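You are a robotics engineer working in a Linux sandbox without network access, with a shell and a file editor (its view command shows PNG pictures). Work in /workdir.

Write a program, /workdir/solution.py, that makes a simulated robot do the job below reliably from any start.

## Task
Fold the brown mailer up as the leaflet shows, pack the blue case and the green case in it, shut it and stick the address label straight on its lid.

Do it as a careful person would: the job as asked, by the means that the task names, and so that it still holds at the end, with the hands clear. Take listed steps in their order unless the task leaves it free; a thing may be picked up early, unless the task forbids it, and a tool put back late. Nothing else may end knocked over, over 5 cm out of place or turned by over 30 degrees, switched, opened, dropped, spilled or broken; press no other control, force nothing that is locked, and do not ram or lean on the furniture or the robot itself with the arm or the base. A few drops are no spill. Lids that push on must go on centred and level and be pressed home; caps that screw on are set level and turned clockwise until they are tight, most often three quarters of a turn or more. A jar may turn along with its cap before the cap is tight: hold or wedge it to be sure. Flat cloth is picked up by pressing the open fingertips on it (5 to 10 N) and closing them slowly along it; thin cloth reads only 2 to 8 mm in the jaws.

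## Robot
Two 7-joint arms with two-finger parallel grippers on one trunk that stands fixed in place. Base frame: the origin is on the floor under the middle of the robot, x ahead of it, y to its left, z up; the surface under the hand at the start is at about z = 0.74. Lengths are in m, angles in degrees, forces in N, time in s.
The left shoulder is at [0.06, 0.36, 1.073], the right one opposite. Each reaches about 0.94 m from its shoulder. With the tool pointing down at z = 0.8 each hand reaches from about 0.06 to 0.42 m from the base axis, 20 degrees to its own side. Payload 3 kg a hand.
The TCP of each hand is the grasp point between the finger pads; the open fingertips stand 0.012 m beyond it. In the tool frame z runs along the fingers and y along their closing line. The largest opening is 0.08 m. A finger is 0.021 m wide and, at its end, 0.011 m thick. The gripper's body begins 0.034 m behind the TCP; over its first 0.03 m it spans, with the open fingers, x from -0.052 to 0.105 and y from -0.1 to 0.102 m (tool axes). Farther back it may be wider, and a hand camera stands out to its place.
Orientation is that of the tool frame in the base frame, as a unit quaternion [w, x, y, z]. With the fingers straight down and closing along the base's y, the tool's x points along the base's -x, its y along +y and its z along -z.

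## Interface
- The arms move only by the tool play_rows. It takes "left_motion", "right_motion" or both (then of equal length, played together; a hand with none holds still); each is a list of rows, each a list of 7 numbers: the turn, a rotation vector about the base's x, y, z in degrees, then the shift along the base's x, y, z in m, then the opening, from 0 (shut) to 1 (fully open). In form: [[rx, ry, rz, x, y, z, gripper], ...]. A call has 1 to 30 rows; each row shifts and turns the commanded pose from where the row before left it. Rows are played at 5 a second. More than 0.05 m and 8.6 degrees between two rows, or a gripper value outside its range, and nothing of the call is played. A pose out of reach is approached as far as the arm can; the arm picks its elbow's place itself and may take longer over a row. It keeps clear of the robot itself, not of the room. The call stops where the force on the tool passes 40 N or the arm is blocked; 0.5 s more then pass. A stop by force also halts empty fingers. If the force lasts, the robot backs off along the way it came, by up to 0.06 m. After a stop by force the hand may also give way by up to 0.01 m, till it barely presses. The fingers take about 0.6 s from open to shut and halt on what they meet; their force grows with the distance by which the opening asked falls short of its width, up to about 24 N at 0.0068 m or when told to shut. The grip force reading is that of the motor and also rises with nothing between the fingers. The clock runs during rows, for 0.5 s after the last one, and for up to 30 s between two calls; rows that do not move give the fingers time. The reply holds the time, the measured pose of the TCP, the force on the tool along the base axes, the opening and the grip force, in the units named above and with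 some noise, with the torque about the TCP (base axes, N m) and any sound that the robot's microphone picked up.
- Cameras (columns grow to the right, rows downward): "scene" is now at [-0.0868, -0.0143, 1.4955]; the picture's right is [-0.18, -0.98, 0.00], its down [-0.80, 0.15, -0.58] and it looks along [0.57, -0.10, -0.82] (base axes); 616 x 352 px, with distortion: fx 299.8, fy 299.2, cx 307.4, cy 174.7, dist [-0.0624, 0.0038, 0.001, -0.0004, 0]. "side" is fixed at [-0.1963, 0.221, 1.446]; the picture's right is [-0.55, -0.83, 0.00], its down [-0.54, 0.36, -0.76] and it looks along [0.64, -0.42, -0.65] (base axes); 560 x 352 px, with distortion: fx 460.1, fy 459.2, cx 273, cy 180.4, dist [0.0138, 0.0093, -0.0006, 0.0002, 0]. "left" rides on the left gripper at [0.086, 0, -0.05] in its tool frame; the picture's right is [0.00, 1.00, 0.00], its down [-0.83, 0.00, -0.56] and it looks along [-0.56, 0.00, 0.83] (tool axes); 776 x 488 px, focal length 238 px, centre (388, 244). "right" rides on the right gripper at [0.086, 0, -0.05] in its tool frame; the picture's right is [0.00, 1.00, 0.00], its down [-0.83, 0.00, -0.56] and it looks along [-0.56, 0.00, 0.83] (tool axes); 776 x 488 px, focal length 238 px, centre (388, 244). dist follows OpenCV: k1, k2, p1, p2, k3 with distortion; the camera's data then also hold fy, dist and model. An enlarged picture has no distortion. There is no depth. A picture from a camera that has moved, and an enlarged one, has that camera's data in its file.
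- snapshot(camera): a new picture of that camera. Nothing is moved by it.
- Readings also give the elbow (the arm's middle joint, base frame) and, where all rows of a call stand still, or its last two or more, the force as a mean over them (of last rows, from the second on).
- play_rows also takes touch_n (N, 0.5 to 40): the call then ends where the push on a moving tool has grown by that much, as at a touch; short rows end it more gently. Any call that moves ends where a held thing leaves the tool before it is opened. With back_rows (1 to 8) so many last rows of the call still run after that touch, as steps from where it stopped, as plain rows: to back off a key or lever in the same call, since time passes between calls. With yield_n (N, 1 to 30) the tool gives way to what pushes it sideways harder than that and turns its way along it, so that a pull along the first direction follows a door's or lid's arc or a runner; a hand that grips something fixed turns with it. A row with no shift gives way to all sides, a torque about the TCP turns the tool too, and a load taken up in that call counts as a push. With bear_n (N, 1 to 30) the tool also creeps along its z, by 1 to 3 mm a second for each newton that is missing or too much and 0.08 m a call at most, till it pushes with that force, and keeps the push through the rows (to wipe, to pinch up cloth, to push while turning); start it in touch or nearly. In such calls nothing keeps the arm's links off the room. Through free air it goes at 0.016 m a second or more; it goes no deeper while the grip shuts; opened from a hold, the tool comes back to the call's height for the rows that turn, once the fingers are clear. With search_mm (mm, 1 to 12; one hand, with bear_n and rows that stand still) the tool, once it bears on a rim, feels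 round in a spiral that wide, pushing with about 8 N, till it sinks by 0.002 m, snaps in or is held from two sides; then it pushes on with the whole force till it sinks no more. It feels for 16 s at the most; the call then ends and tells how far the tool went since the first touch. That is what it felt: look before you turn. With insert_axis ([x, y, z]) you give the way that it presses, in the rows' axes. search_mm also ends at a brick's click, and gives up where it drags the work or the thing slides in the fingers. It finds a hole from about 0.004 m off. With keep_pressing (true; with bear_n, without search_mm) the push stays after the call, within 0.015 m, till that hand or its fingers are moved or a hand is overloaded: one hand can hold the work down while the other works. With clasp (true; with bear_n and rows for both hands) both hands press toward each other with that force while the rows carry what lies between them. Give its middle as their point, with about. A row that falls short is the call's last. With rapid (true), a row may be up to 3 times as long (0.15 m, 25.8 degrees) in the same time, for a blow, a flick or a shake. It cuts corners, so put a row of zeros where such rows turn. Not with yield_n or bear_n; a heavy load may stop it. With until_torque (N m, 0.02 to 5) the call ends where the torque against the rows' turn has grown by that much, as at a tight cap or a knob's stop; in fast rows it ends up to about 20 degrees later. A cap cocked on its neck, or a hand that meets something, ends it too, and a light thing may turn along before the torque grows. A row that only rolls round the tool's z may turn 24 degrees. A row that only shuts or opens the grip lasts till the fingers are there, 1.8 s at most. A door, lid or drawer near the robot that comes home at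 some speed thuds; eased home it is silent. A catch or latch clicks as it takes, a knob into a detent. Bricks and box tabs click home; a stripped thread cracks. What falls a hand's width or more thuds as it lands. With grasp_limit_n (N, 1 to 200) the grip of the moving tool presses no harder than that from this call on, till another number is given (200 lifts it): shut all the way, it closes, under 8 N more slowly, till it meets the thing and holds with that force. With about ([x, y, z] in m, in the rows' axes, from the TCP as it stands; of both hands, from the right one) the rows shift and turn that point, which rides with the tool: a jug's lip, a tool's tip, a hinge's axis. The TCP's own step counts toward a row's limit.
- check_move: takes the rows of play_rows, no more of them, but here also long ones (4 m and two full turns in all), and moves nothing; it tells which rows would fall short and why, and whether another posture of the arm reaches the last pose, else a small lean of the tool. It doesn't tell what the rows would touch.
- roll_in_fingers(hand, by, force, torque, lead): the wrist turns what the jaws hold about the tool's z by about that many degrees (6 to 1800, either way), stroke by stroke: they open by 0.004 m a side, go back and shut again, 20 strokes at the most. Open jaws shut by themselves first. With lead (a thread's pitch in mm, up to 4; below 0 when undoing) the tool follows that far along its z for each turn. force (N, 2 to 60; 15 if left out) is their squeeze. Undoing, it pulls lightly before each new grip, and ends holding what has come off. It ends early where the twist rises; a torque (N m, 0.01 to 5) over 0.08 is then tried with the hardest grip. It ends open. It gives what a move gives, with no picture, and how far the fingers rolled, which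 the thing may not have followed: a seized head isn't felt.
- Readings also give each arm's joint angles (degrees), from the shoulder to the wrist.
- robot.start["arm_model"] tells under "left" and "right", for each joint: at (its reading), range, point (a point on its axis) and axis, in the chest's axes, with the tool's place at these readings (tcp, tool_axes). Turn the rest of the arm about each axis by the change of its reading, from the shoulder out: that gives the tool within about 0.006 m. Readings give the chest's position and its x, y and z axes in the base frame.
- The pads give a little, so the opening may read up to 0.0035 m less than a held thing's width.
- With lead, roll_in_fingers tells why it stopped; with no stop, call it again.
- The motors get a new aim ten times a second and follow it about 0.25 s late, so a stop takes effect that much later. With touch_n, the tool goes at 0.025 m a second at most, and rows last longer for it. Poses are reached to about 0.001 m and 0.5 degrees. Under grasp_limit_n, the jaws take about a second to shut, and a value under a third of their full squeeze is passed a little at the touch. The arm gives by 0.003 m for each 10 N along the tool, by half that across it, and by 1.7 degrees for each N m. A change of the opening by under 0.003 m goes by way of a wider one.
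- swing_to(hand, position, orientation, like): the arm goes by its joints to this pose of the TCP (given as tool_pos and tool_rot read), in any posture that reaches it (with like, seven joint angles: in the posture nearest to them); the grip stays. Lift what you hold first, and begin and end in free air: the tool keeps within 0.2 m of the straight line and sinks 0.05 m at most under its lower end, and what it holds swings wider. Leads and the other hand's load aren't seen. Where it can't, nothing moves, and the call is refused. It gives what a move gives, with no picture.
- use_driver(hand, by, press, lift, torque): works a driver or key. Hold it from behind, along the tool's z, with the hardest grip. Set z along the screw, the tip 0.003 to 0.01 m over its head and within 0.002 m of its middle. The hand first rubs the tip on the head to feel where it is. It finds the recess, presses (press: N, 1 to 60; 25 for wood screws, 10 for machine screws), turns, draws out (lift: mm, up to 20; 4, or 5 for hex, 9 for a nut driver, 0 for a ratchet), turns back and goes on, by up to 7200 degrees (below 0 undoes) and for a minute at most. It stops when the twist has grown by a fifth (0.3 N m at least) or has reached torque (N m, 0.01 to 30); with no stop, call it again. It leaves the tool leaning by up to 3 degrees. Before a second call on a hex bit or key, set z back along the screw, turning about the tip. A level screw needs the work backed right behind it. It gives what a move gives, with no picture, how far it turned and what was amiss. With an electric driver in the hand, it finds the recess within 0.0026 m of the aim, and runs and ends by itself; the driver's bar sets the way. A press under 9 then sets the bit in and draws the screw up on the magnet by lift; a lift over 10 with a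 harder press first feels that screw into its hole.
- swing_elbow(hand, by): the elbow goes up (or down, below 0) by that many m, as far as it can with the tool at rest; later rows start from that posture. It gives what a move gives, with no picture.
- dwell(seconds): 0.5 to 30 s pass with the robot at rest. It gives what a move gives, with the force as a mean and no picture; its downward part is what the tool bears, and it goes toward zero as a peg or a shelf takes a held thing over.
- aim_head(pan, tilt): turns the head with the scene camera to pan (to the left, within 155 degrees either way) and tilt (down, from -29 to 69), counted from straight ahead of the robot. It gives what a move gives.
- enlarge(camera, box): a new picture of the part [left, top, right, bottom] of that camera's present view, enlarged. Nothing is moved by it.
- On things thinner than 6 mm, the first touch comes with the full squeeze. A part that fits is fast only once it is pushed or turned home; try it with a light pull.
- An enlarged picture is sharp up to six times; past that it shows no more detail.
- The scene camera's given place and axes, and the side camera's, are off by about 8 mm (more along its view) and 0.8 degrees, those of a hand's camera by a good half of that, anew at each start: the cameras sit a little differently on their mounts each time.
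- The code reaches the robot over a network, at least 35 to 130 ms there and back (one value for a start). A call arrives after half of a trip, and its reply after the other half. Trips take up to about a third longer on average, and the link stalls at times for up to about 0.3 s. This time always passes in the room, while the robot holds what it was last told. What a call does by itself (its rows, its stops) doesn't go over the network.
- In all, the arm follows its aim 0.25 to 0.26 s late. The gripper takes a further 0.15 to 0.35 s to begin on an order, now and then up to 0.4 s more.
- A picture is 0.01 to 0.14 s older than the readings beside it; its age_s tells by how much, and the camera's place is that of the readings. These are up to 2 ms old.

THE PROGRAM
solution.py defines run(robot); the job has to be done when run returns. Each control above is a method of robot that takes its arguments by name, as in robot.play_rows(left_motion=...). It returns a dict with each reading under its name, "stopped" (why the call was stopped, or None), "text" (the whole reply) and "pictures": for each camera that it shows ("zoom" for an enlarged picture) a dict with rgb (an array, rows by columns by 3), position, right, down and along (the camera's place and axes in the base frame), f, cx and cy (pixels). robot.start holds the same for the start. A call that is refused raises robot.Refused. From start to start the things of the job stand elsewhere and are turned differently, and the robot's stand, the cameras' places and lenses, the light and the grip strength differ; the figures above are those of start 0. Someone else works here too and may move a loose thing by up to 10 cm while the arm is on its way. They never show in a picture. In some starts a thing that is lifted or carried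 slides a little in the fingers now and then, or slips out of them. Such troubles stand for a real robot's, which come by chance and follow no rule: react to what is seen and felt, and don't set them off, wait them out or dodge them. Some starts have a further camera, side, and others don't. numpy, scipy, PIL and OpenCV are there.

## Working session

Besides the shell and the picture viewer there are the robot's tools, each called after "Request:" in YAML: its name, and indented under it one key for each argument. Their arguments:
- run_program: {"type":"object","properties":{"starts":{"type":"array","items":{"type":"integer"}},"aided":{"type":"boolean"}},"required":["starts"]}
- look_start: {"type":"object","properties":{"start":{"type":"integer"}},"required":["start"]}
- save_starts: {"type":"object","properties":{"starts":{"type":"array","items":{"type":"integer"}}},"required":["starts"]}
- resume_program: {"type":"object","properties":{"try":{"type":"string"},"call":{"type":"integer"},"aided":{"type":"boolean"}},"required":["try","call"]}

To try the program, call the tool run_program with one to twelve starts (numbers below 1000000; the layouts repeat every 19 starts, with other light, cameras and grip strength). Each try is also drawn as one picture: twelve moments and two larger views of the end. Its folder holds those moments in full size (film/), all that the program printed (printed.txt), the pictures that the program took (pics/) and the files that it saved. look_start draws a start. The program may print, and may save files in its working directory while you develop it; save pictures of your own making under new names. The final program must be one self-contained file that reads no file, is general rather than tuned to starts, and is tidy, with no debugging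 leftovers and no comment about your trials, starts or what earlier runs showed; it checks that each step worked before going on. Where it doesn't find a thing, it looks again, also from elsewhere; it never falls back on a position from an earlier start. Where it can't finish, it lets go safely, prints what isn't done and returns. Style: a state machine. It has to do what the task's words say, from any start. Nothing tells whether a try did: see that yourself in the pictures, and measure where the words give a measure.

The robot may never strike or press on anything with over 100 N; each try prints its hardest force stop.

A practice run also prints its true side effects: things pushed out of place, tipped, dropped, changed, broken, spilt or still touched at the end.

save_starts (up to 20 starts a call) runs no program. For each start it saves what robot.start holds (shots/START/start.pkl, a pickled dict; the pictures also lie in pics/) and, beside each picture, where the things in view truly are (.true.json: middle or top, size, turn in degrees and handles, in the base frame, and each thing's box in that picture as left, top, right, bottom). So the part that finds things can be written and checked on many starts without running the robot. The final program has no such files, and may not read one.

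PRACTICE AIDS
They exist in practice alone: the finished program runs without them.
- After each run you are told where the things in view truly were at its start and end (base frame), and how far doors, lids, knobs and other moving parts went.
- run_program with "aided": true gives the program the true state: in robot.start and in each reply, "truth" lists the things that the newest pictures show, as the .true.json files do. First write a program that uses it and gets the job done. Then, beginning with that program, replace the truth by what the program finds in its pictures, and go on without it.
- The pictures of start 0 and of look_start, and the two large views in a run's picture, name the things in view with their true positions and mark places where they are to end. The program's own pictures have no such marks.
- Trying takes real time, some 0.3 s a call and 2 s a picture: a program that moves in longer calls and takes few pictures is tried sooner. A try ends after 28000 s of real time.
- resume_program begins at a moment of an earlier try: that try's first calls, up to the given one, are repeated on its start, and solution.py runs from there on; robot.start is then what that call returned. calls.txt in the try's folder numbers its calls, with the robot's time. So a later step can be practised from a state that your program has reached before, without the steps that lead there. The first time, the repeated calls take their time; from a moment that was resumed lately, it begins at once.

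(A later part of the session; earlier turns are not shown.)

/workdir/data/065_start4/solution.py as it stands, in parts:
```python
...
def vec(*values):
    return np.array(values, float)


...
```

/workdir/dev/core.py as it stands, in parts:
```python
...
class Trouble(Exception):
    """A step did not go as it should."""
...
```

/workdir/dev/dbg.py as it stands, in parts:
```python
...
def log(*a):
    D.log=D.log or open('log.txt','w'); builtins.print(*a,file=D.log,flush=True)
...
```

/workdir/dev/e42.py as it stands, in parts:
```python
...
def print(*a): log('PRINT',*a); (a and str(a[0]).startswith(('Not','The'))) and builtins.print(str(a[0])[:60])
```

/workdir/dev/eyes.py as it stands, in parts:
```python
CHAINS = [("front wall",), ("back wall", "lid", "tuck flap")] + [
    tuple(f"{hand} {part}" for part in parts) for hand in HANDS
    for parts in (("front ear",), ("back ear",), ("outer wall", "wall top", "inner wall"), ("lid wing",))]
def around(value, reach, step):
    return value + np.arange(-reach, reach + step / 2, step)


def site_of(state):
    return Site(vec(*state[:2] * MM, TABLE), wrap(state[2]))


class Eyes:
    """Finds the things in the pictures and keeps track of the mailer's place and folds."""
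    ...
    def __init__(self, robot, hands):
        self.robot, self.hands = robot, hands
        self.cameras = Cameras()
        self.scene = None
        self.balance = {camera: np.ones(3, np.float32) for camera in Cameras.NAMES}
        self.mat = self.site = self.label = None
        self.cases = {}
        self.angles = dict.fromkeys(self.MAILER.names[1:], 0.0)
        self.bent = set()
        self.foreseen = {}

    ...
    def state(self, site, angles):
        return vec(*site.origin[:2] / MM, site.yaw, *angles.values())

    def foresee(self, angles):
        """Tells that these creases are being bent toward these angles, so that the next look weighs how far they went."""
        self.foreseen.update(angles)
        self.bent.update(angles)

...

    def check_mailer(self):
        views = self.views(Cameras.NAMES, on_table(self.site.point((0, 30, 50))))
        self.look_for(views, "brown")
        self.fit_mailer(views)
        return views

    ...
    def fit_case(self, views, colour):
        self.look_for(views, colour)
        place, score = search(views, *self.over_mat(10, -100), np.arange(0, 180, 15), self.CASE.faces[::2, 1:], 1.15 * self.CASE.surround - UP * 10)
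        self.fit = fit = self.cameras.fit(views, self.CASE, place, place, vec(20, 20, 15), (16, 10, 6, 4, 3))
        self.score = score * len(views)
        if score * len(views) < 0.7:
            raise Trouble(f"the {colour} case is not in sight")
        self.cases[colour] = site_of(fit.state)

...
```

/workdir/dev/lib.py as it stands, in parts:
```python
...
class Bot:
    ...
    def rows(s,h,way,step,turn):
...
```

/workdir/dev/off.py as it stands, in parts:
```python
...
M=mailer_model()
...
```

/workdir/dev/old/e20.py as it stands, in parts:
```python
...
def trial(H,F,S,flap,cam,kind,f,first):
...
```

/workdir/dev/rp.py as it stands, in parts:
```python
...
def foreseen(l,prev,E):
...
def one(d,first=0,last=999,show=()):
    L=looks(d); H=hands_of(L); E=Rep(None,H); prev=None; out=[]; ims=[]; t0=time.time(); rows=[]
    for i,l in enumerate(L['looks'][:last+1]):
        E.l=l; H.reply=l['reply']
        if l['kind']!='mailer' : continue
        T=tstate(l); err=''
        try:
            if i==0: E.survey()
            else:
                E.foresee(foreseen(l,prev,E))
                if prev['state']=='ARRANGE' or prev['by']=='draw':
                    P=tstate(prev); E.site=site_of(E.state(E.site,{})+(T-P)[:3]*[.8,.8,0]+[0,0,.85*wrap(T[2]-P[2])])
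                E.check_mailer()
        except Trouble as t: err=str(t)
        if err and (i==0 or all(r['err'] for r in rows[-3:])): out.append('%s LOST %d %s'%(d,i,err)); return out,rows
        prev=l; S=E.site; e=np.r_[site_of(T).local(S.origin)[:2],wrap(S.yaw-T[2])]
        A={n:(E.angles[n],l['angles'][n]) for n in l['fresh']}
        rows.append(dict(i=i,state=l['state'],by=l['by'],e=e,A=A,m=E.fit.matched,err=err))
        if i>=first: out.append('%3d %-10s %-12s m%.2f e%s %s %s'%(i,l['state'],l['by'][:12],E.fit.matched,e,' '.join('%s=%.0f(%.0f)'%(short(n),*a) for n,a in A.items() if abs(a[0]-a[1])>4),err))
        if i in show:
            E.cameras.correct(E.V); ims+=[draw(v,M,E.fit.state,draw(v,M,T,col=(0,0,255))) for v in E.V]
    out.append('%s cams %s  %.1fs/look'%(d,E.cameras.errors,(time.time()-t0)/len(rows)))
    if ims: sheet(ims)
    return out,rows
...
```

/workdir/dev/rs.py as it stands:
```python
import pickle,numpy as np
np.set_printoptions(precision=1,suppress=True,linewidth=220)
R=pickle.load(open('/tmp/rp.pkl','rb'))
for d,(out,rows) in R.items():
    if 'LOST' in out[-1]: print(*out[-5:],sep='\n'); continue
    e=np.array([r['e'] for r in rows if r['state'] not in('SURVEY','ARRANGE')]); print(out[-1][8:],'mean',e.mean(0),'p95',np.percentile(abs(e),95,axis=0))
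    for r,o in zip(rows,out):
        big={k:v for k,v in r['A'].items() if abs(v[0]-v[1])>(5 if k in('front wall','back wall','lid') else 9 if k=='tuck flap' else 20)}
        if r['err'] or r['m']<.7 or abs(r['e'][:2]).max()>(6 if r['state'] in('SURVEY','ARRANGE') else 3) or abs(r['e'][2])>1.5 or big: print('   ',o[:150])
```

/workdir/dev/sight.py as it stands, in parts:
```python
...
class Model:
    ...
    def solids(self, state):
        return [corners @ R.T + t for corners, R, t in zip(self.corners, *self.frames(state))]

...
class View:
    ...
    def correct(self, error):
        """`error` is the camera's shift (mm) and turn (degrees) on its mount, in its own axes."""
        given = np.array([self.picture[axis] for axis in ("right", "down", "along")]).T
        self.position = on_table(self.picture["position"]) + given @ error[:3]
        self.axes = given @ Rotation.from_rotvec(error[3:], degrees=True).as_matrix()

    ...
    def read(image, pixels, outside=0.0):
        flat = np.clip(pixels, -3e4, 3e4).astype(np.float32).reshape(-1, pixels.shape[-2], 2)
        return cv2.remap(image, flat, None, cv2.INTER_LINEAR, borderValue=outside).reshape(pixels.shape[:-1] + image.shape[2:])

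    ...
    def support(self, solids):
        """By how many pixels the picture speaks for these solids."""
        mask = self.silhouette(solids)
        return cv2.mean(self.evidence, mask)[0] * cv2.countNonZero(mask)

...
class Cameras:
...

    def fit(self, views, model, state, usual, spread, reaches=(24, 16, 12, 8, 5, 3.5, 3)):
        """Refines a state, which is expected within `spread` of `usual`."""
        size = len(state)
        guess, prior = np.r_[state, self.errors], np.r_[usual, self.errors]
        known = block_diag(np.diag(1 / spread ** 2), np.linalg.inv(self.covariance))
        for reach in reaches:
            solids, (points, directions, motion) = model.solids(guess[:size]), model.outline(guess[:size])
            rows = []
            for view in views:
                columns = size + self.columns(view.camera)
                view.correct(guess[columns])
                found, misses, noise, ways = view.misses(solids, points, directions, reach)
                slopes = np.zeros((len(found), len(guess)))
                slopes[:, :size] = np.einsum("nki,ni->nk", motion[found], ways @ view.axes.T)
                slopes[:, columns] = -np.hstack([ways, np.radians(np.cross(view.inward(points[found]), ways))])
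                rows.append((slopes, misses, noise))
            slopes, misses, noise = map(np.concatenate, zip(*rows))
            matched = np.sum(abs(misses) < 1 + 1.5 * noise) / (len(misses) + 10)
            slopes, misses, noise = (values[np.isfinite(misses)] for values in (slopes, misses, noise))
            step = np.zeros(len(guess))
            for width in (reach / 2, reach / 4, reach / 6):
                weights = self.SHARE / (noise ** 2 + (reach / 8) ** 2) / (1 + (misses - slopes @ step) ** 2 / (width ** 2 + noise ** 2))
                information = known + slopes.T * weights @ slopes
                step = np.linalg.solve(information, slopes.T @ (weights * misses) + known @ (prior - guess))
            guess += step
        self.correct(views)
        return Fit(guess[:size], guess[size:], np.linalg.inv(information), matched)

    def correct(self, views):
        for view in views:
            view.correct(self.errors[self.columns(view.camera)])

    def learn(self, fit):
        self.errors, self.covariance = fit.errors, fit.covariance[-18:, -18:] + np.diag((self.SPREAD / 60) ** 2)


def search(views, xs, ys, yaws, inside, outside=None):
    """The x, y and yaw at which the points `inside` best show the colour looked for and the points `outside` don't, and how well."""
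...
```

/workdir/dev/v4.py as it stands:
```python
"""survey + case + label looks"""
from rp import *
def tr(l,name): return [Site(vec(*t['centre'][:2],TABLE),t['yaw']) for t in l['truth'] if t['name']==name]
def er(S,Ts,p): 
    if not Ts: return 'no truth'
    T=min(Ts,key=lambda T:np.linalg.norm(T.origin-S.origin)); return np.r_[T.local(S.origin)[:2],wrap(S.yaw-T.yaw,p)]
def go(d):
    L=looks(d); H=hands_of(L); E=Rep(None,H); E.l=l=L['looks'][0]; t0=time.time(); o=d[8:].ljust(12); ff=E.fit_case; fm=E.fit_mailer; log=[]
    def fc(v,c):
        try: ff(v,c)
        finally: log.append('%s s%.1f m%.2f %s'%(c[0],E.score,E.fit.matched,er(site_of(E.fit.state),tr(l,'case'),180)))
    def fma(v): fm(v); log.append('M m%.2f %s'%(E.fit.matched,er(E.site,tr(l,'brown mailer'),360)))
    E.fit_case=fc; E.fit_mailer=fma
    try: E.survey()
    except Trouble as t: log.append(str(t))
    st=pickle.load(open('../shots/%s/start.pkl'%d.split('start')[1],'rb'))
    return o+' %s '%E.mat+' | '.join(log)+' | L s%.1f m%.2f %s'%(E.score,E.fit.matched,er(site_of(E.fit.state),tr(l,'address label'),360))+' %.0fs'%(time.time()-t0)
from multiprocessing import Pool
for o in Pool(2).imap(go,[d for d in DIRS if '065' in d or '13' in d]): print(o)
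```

```bash
cd /workdir/dev
time timeout 550 python rp.py all 065_start11,065_start9,065_start16,065_start8,065_start5,064_start13,065_start6,064_start11; python rs.py
```

```text
064_start11 cams [ -1.6  -1.  -10.3  -0.1   0.3   0.3  -4.4  -4.3  18.9   0.5   0.6  -0.3  -4.9  10.    7.6  -0.8   0.1  -0.5]  0.8s/look mean [-0.3  0.2  0. ] p95 [1.2 1.  0.4]
     50 RIGHT_WALL roll_side    m0.85 e[-2.  -0.5  0. ] riw=90(96) lbe=-10(-18) rlw=6(35) 
     51 RIGHT_WALL g            m0.88 e[-0.8 -0.  -0.6] riw=87(95) rbe=94(88) lbe=-10(-27) rlw=7(72) 
     52 RIGHT_WALL roll_side    m0.89 e[-1.2  0.6  0.5] riw=88(96) bw=92(87) rbe=94(88) lbe=-11(-23) rlw=8(70) rwt=18(22) 
     53 RIGHT_WALL roll_side    m0.90 e[-0.8  0.1  0. ] riw=83(97) bw=93(87) rbe=94(88) lbe=-11(-20) rlw=8(69) rwt=33(21) 
064_start13 cams [ 1.4  4.4  0.6  0.1 -0.7  0.3  0.6 -0.3  0.7  0.1  0.2 -0.1 -7.9  5.9  9.4  0.1  0.1 -0.4]  0.6s/look mean [-0.1  0.4  0.1] p95 [0.9 1.3 0.6]
     54 SQUARE     exp          m0.60 e[ 0.6 -0.5  0.7] fw=86(91) rbe=96(90) rwt=95(90) 
     96 SHUT       exp          m0.96 e[ 0.  -0.4 -0.2] lid=84(92) llw=88(101) lbe=94(89) 
    102 PRESS      press_label  m0.95 e[-0.1 -0.2 -0.4] lid=88(95) tuck=78(84) rbe=96(89) 
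065_start11 cams [ -0.9  -1.3 -10.2  -0.2   0.2   0.3  -4.3  -3.8  19.4   0.7   0.6  -0.3  -5.4  10.4   6.8  -0.8   0.2  -0.5]  0.6s/look mean [-0.2 -0.1 -0. ] p95 [1.  0.9 0.2]
     43 RIGHT_EARS exp          m0.91 e[ 0.1 -0.2 -0.2] rbe=78(17) 
     48 RIGHT_EARS fold_ear     m0.91 e[0.2 0.5 0. ] rbe=78(17) 
 99 SHUT       tip_lid      m0.98 e[-0.6 -0.6  0.1] liw=85(90) lwt=96(89) 
100 SHUT       exp          m0.00 e[-77.1 119.6  45.1]  the mailer is not seen as it should be
104 LABEL      lay_label    m0.00 e[-77.1 119.6  45.1]  the mailer is not seen as it should be
105 LABEL      lay_label    m0.00 e[-77.1 119.6  45.1]  the mailer is not seen as it should be
../data/065_start16 LOST 106 the mailer is not seen as it should be
065_start5 cams [ 3.7  1.  12.8  0.1  0.1 -0.1  0.3  0.5 -4.8  0.2 -0.1 -0.3 -0.7 -1.9  0.4  0.6 -0.2  0.3]  1.1s/look mean [-0.3  1.4  0.7] p95 [ 1.5 11.1  4.3]
     54 RIGHT_WALL g            m0.46 e[-0.3 10.4  4.2] low=0(6) riw=20(76) row=79(68) rbe=94(88) rwt=15(3) lwt=0(4) 
     55 RIGHT_WALL roll_side    m0.75 e[0.5 1.1 0.2] riw=20(76) row=79(47) rbe=94(88) rwt=15(2) 
     56 RIGHT_WALL g            m0.51 e[0.6 9.6 4.3] low=0(5) riw=20(78) row=77(65) rbe=94(86) rwt=15(3) 
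     57 RIGHT_WALL roll_side    m0.74 e[-0.3  1.8  0.3] riw=20(77) row=76(47) rbe=94(86) rwt=15(2) 
     58 RIGHT_WALL g            m0.52 e[-0.7 10.9  4.5] low=0(5) riw=18(78) row=76(65) rbe=93(87) rwt=14(2) 
     59 RIGHT_WALL roll_side    m0.77 e[0.3 1.8 0.5] riw=18(77) row=75(47) rbe=93(87) rwt=13(1) 
     60 RIGHT_WALL g            m0.50 e[-0.7 11.2  3.7] low=0(6) riw=17(79) row=78(67) rbe=93(87) rwt=13(1) lwt=0(4) 
     61 RIGHT_WALL roll_side    m0.76 e[-0.1  0.5 -0. ] riw=16(78) row=76(47) rbe=92(87) rwt=13(0) 
     62 RIGHT_WALL g            m0.51 e[ 0.2 11.6  4.2] low=0(6) riw=16(80) row=77(65) rbe=92(87) rwt=13(1) lwt=0(4) 
     63 RIGHT_WALL roll_side    m0.75 e[-0.4  1.1 -0.1] riw=16(78) row=76(47) rbe=92(87) rwt=13(0) 
     64 RIGHT_WALL g            m0.51 e[ 0.2 11.1  4.3] low=0(6) riw=16(79) row=77(67) rbe=92(87) rwt=14(1) lwt=0(4) 
065_start6 cams [ 3.3  1.6 -0.4  0.3 -0.7  0.7  2.8 -3.4  0.3  0.4 -0.1  0.2 -2.3  7.  -1.3  0.6  0.1 -0.1]  0.7s/look mean [ 0.4  0.2 -0.1] p95 [1.4 1.3 0.5]
     83 SHUT       exp          m0.96 e[-0.2  0.3 -0.3] tuck=83(98) lbe=94(89) 
     84 SHUT       hold         m0.96 e[ 0.3  0.4 -0.3] tuck=84(98) rbe=94(89) 
     85 SHUT       hold         m0.97 e[ 0.4  0.6 -0.4] tuck=88(98) lbe=94(89) 
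     86 SHUT       tip_lid      m0.92 e[-0.3 -2.4 -0.1] lid=74(79) tuck=87(97) llw=92(96) lbe=94(89) 
065_start8 cams [ 3.1 -0.5  5.1  0.4 -0.5  0.3 -6.2 -5.3  5.9  0.2 -0.1  0.4 -7.9  4.4 -1.9  0.6 -0.8  0.4]  0.8s/look mean [-0.3  0.1  0.1] p95 [1.1 1.  0.5]
     62 PACK       pack         m0.97 e[-0.5  0.9 -0.4] lid=-4(2) rfe=93(89) rbe=96(89) lwt=95(90) 
065_start9 cams [ 4.   4.4 -5.9  0.1  0.1 -0.1 -1.4  0.9 -0.3 -0.3  0.3 -0.1 -1.2  6.5 26.3  0.7 -0.1 -0.5]  0.6s/look mean [-0.5 -0.1  0. ] p95 [1.4 1.  0.4]
     91 SHUT       exp          m0.97 e[-0.7 -0.3  0.2] lid=84(92) llw=87(101) lbe=94(89) 
     95 LABEL      lay_label    m0.95 e[-1.7  0.8 -0. ] lid=86(92) tuck=79(88) llw=87(101) 
     97 PRESS      press_label  m0.92 e[-1.4  1.1  0.2] lid=88(95) rbe=94(89) 
real	3m12.087s
user	5m15.565s
sys	0m12.310s
```

```bash
cd /workdir/dev; cat > v6.py <<'E'
from rp import *
import rp
o=Eyes.likeliest_folds
def lf(s,views,site):
    if s.l is not None and 'right back ear' in s.foreseen and s.foreseen['right back ear']>50:
        for a in np.linspace(-14,92,9): print(a,[round(v.support(M.solids(s.state(site,{**s.angles,'right back ear':a})))) for v in views])
    return o(s,views,site)
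Eyes.likeliest_folds=lf
one('../data/065_start11',43,43,[43]); a=cv2.imread('/tmp/m.png')
Eyes.likeliest_folds=o
print(one('../data/065_start5',53,55,[54,55])[0]); cv2.imwrite('/tmp/m.png',np.vstack([a,cv2.imread('/tmp/m.png')]))
E
python v6.py
```

```text
-14.0 [22537, -19414, 30328]
-0.75 [22682, -18639, 30198]
12.5 [22947, -17462, 30112]
25.75 [23202, -16600, 30137]
39.0 [23434, -16432, 30178]
52.25 [23634, -16442, 30238]
65.5 [23785, -16432, 30292]
78.75 [23874, -16432, 30255]
92.0 [23901, -16432, 30141]
[' 53 RIGHT_WALL roll_side    m0.97 e[-0.1  1.1  0. ] riw=20(24) rwt=14(9) ', ' 54 RIGHT_WALL g            m0.46 e[-0.3 10.4  4.2] row=79(68) low=0(6) lwt=0(4) rbe=94(88) riw=20(76) rwt=15(3) ', ' 55 RIGHT_WALL roll_side    m0.75 e[0.5 1.1 0.2] row=79(47) rbe=94(88) riw=20(76) rwt=15(2) ', '../data/065_start5 cams [ 3.8  1.  12.9  0.1  0.1 -0.1  0.4  0.5 -5.1  0.2 -0.1 -0.3 -0.7 -1.6  0.6  0.6 -0.2  0.3]  0.7s/look']
```

View /tmp/m.png

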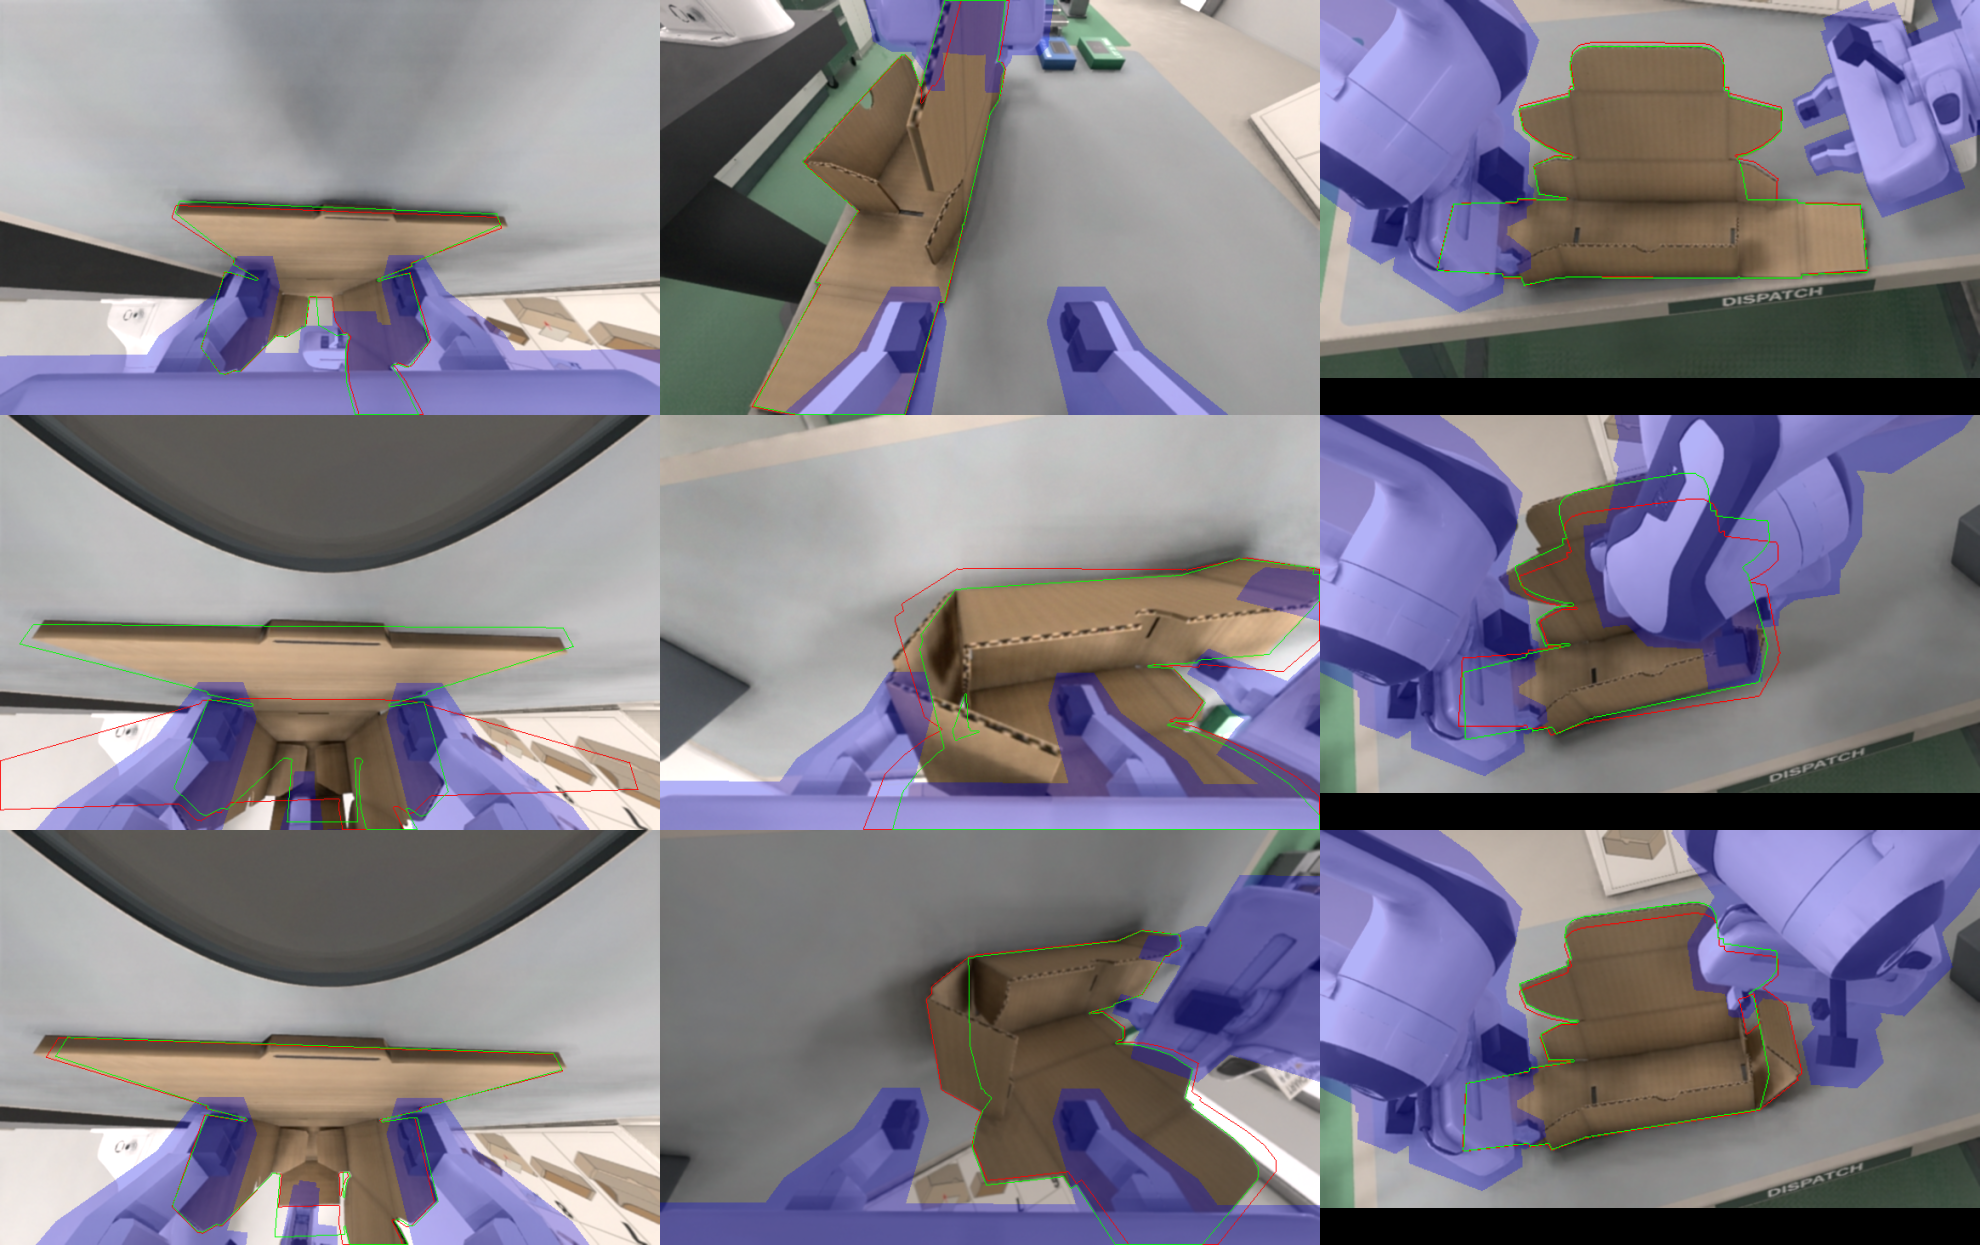

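```bash
cd /workdir/dev; python - <<'E'
s=open('eyes.py').read()
a=s.index('    def foresee'); b=s.index('    def check_mailer')
s=s[:a]+'''    def foresee(self, goals):
        """Tells that these creases were bent toward these angles. Until `settle`, each look weighs how far they went."""
        for name, goal in goals.items():
            passed = (*self.ranges.get(name, ()), self.angles[name], goal)
            self.ranges[name], self.angles[name] = (min(passed), max(passed)), goal
        self.bent.update(goals)

    def settle(self):
        self.ranges = {}

    def likeliest_folds(self, views, site):
        """Tries the foreseen creases at all angles on their way, those of the same flap together."""
        def candidates(name):
            low, high = self.ranges[name]
            return [self.angles[name], *(angle for angle in np.linspace(low, high, 1 + int(np.ceil((high - low) / 15))) if abs(angle - self.angles[name]) > 7)]

        def support(trial):
            solids = self.MAILER.solids(self.state(site, {**angles, **trial}))
            changes = [abs(angle - self.angles[name]) for name, angle in trial.items()]
            return sum(view.support(solids) for view in views) - 2 * sum(changes) - 120 * any(changes)

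        angles = dict(self.angles)
        for chain in CHAINS:
            names = [name for name in chain if name in self.ranges]
            if names:
                angles.update(max((dict(zip(names, choice)) for choice in product(*map(candidates, names))), key=support))
        return angles

    def fit_from(self, views, site):
        spread = vec(20, 20, 8, *[8 if name in self.ranges else 3 if name in self.bent else 0.4 for name in self.angles])
        for _ in range(3):
            state = self.state(site, self.likeliest_folds(views, site))
            fit = self.cameras.fit(views, self.MAILER, state, spread)
            site = site_of(fit.state)
            if not self.ranges or abs(fit.state - state)[:3].max() < 1.5:
                break
        return fit

    def fit_mailer(self, views):
        """Follows the mailer from where it was last; if that doesn't fit the pictures, seeks it farther off."""
        fit = self.fit_from(views, self.site)
        if fit.matched < 0.7:
            x, y, yaw = self.state(self.site, {})
            surface = self.MAILER.surface(self.state(site_of(np.zeros(3)), self.angles))
            place, _ = search(views, around(x, 140, 10), around(y, 140, 10), around(yaw, 48, 6), surface)
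            fit = max(fit, self.fit_from(views, site_of(place)), key=lambda fit: fit.matched)
        self.fit = fit
        if fit.matched < 0.45:
            raise Trouble("the mailer is not seen as it should be")
        if fit.matched > 0.88:
            self.cameras.learn(fit)
            self.cameras.correct(views)
        self.site = site_of(fit.state)
        self.angles = {name: angle if name in self.bent else 0.0 for name, angle in zip(self.angles, fit.state[3:])}

'''+s[b:]
s=s.replace("self.foreseen = {}","self.ranges = {}").replace("place, place, vec","place, vec")
open('eyes.py','w').write(s)
s=open('sight.py').read()
s=s.replace("def fit(self, views, model, state, usual, spread,","def fit(self, views, model, state, spread,").replace("which is expected within `spread` of `usual`","which is expected to be right within `spread`").replace("guess, prior = np.r_[state, self.errors], np.r_[usual, self.errors]","prior = guess = np.r_[state, self.errors]").replace("guess += step","guess = guess + step")
open('sight.py','w').write(s)
s=open('rp.py').read()
s=s.replace("                E.foresee(foreseen(l,prev,E))\n","                if len(rows)>1 and rows[-1]['state']!=rows[-2]['state'] and rows[-1]['state']!='RIGHT_WALL' or l['state']!=prev['state']: E.settle()\n                E.foresee(foreseen(l,prev,E))\n")
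open('rp.py','w').write(s)
E
(timeout 560 python rp.py all 065_start11,065_start9,065_start5,064_start13,065_start6,064_start11 > /tmp/rp.log 2>&1 &) ; cat sec.sh; ./sec.sh 065 5 RIGHT_WALL 1 150;  ./sec.sh 065 2 LEFT_WALL 1 150; ./sec.sh 065 9 LEFT_WALL 1 150
```

```text
#!/bin/bash
# sec.sh run start STATE nth : one section of a log
awk -v s="===== $3 " -v n="${4:-1}" 'index($0,"=====")==1{on=0; if(index($0,s)==1){c++; if(c==n||n==0) on=1}} on' /workdir/runs/$1_start$2/log.txt | grep -v -E "STALE|^PRINT [A-Z_]+ t" | sed 's/<[a-z_]*:[0-9]*//; s/ stale:.*//; s/; the commanded pose.*//; s/(the readings are from after the stop)//' | cut -c1-${5:-200}
===== RIGHT_WALL call 394
398 t444 rise:451 R p[161  -2 249] F[1 0 0] w9.3
399 t449 swing:226 R p[ 32 149 253] F[0 0 0] w9.3 q[  -1   28   28   93   -1   80 -147]
400 t450 travel:460 R p[ 33 148  56] F[0 0 0] w9.3
   look 458 -51 yaw -96.1 tilt 0 fw=84 bw=70 lid=3 lfe=-13 lbe=-9 rfe=87 rbe=95 rwt=9 riw=24 rlw=4
404 t454 nudge_back_wall:630 R p[34 50 62] F[ 1  4 -1] w9.3
405 t456 nudge_back_wall:631 R p[ 31 147  54] F[0 1 0] w9.3
409 t458 rise:451 R p[ 34 148 250] F[0 0 0] w0.0
410 t464 swing:226 R p[219 -12 252] F[0 0 0] w0.0 q[  7 -29   6 162  14  37   8]
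411 t465 travel:460 R p[218 -11  91] F[1 1 1] w0.0
   look 453 -52 yaw -98.0 tilt 0 fw=84 bw=86 lid=8 lfe=-13 lbe=-9 rfe=87 rbe=95 rwt=9 riw=24 rlw=4
415 t466 roll_side:684 R p[220 -10  36] F[ 0  0 -1] w0.0
416 t469 roll_side:685 R p[181 -13  49] F[ 1 -1  1] w0.0
417 t472 roll_side:686 R p[120 -10  79] F[1 1 0] w74.1
418 t474 roll_side:687 R p[76 -9 61] F[1 0 3] w50.1
  PEEK over [76.  -8.9 60.8] F [0.7 0.2 2.7] rbe=95 rlw=4 rwt=36 rfe=90 riw=68 lfe=-13 lbe=-9 row=90
425 t477 roll_side:689 R p[65 -9 36] F[0 1 0] w53.6
426 t479 latch_side:698 R p[ 73 -11  36] F[-20   1   0] w53.2
427 t480 latch_side:700 R p[ 74 -10  36] F[-20   1  -1] w53.2
428 t482 latch_side:702 R p[76 -9 37] F[-9  0  3] w60.2
429 t483 latch_side:703 R p[77 -9 32] F[-6  0  4] w60.5
430 t485 bear:437 R p[ 77 -10  32] F[-6 -2  8] w60.5
431 t487 bear:437 R p[ 77 -10  31] F[-6 -2 17] w60.4
432 t489 latch_side:706 R p[73 -9 33] F[-6 -1  2] w53.6
433 t490 latch_side:707 R p[ 74 -10  34] F[-18   1   0] w53.7
434 t490 latch_side:700 R p[ 74 -10  34] F[-17   1   0] w53.7
435 t492 latch_side:702 R p[ 75 -10  35] F[-12   0   0] w56.1
436 t493 latch_side:703 R p[ 74 -10  33] F[-12  -3   9] w55.5
437 t495 bear:437 R p[73 -9 31] F[-13  -1   9] w55.1
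438 t497 bear:437 R p[75 -9 32] F[-10  -4  27] w54.5
439 t500 latch_side:706 R p[ 72 -10  33] F[-3  1  0] w53.0
440 t500 latch_side:707 R p[ 72 -11  33] F[-19   0  -2] w53.2
441 t502 latch_side:700 R p[ 72 -11  33] F[-18   0  -2] w53.2
442 t503 latch_side:702 R p[ 78 -10  34] F[-8  1  2] w61.9
443 t504 latch_side:703 R p[77 -9 32] F[-6 -7 13] w61.3
444 t506 bear:437 R p[77 -9 32] F[-6 -3 12] w61.4
445 t508 bear:437 R p[77 -9 30] F[-4 -7 27] w62.2
446 t510 latch_side:706 R p[79 -9 31] F[3 0 3] w50.2
447 t511 latch_side:707 R p[80 -8 35] F[2 0 0] w49.9
448 t512 latch_side:710 R p[ 76 -10  35] F[ 2 -1 -1] w49.7
449 t514 latch_side:711 R p[62 -8 93] F[1 0 0] w70.6
   look 453 -54 yaw -98.0 tilt 11 fw=84 bw=86 lid=8 lfe=-13 lbe=-9 low=6 lwt=4 rfe=87 rbe=88 row=68 rwt=3 riw=76 rlw=3
PRINT Trouble rolling the right side in: the tab did not click home
453 t516 draw_off:482 R p[60 -8 93] F[ 0  1 -1] w78.3
454 t517 draw_off:482 R p[ 59  -8 139] F[1 0 0] w78.1
455 t519 draw_off:482 R p[ 61  -9 171] F[ 0  0 -1] w78.1
===== LEFT_WALL call 527
528 t625 rise:451 L p[-161   -2  250] F[0 1 0] w0.1
529 t627 swing:226 L p[-221  -11  252] F[0 0 0] w0.1 q[-14 -23  39 153  30  39   5]
530 t628 travel:460 L p[-223   -8   93] F[0 1 1] w0.1
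   look 472 -40 yaw -86.7 tilt 0 fw=86 bw=84 lfe=90 lbe=86 lwt=8 liw=26 rfe=90 rbe=90 row=90 rwt=94 riw=87 rlw=4
534 t630 roll_side:684 L p[-218  -10   37] F[ 1  0 -1] w0.1
535 t632 roll_side:685 L p[-181  -10   48] F[-1  0  0] w0.1
536 t635 roll_side:686 L p[-119   -9   78] F[-1 -1  2] w74.4
537 t637 roll_side:687 L p[-75 -10  60] F[1 0 1] w49.5
  PEEK over [ 75.3 -10.1  60.3] F [-0.7 -0.1  1.4] rfe=90 row=90 lfe=90 low=88 liw=84 rbe=90 riw=86 lbe=89 rlw=4 lwt=21 rwt=94
544 t640 roll_side:689 L p[-65 -10  35] F[ 0  1 -1] w47.4
545 t642 latch_side:698 L p[-77 -10  35] F[5 2 0] w14.7
546 t644 latch_side:700 L p[-80 -11  35] F[3 1 0] w8.4
547 t645 latch_side:702 L p[-80 -11  35] F[ 3  1 -1] w9.3
548 t646 latch_side:703 L p[-80 -10  33] F[-1  0  6] w9.2
549 t648 bear:437 L p[-80 -10  29] F[-1  0  9] w9.1
550 t650 bear:437 L p[-79 -11  27] F[-2 -4 16] w9.4
551 t652 latch_side:706 L p[-80 -12  28] F[ 0 -1  2] w15.1
552 t653 latch_side:707 L p[-80 -10  34] F[ 1 -1  0] w15.2
553 t654 latch_side:700 L p[-80 -10  34] F[ 2  1 -1] w8.4
554 t656 latch_side:702 L p[-80 -10  34] F[ 0  0 -1] w9.1
555 t657 latch_side:703 L p[-80 -10  34] F[-2 -2 12] w9.1
556 t659 bear:437 L p[-80 -10  34] F[-3 -3 11] w9.1
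557 t660 bear:437 L p[-80  -9  31] F[0 0 0] w9.2 q[ 33  28   5 133  -7  19  48] R p[ 82 -15  73] F[-1  0  2] w45.7 q[  2  26  10 144 107  63   6] left
PRINT Trouble rolling the left side in: the left hand was stopped: stopped in row 3 (left hand): the force on the tool passed its limit at 40 N 
558 t662 draw_off:482 L p[-80  -9  31] F[1 0 1] w17.1
559 t663 draw_off:482 L p[-80 -10  79] F[-1 -1  0] w17.5
560 t665 draw_off:482 L p[-81 -10 110] F[-1 -1  0] w17.2
===== LEFT_WALL call 543
544 t692 rise:451 L p[-159   -6  253] F[0 0 0] w0.0
545 t694 swing:226 L p[-221  -10  253] F[ 0 -1  0] w0.0 q[ 12 -10  23 145  12  34  25]
546 t696 travel:460 L p[-219   -9   92] F[1 1 0] w0.0
   look 468 -129 yaw -88.9 tilt 0 fw=85 bw=85 lid=5 lfe=90 lbe=91 lwt=9 liw=25 rfe=89 rbe=89 row=90 rwt=95 riw=84 rlw=4
550 t697 roll_side:684 L p[-221   -9   37] F[-1  0  0] w0.0
551 t700 roll_side:685 L p[-179  -11   49] F[-1 -1  0] w0.0
552 t703 roll_side:686 L p[-119   -8   79] F[-1 -1  2] w74.5
553 t705 roll_side:687 L p[-74  -9  62] F[0 1 2] w50.3
  PEEK over [74.5 -9.2 61.8] F [0.3 1.2 1.5] rbe=89 liw=78 rwt=95 rfe=89 rlw=5 lbe=91 riw=84 lwt=26 low=90 row=89 lfe=90
560 t709 roll_side:689 L p[-66 -10  35] F[1 0 0] w43.8
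561 t711 latch_side:698 L p[-79 -11  35] F[ 7 -1 -2] w17.5 q[ 44  33   2 122  -3  25  50] R p[ 88 -11  74] F[-1  0 23] w45.4 q[-15  25  12 146  92  65
562 t712 latch_side:698 L p[-78 -10  35] F[3 0 0] w13.5 q[ 43  33   3 121  -3  25  49] R p[ 88 -11  74] F[-1  0 24] w45.4 q[-15  25  12 146  92  65   
563 t713 latch_side:698 L p[-78 -10  35] F[3 1 0] w13.1
564 t716 latch_side:700 L p[-80 -10  35] F[ 2  2 -2] w8.4
565 t717 latch_side:702 L p[-81 -10  35] F[ 2  0 -1] w9.7
566 t718 latch_side:703 L p[-80 -10  33] F[ 2 -1  3] w9.5
567 t720 bear:437 L p[-80 -10  29] F[-1 -2  8] w9.4
568 t722 bear:437 L p[-80  -9  25] F[-2 -1 14] w9.9 heard: click
569 t725 latch_side:706 L p[-80 -10  26] F[1 0 2] w14.6
570 t726 latch_side:707 L p[-81 -10  34] F[ 0 -1  0] w14.7
571 t726 latch_side:710 L p[-77 -10  32] F[0 0 1] w35.6
572 t729 latch_side:711 L p[-64 -10  92] F[ 0 -1  0] w69.9
```

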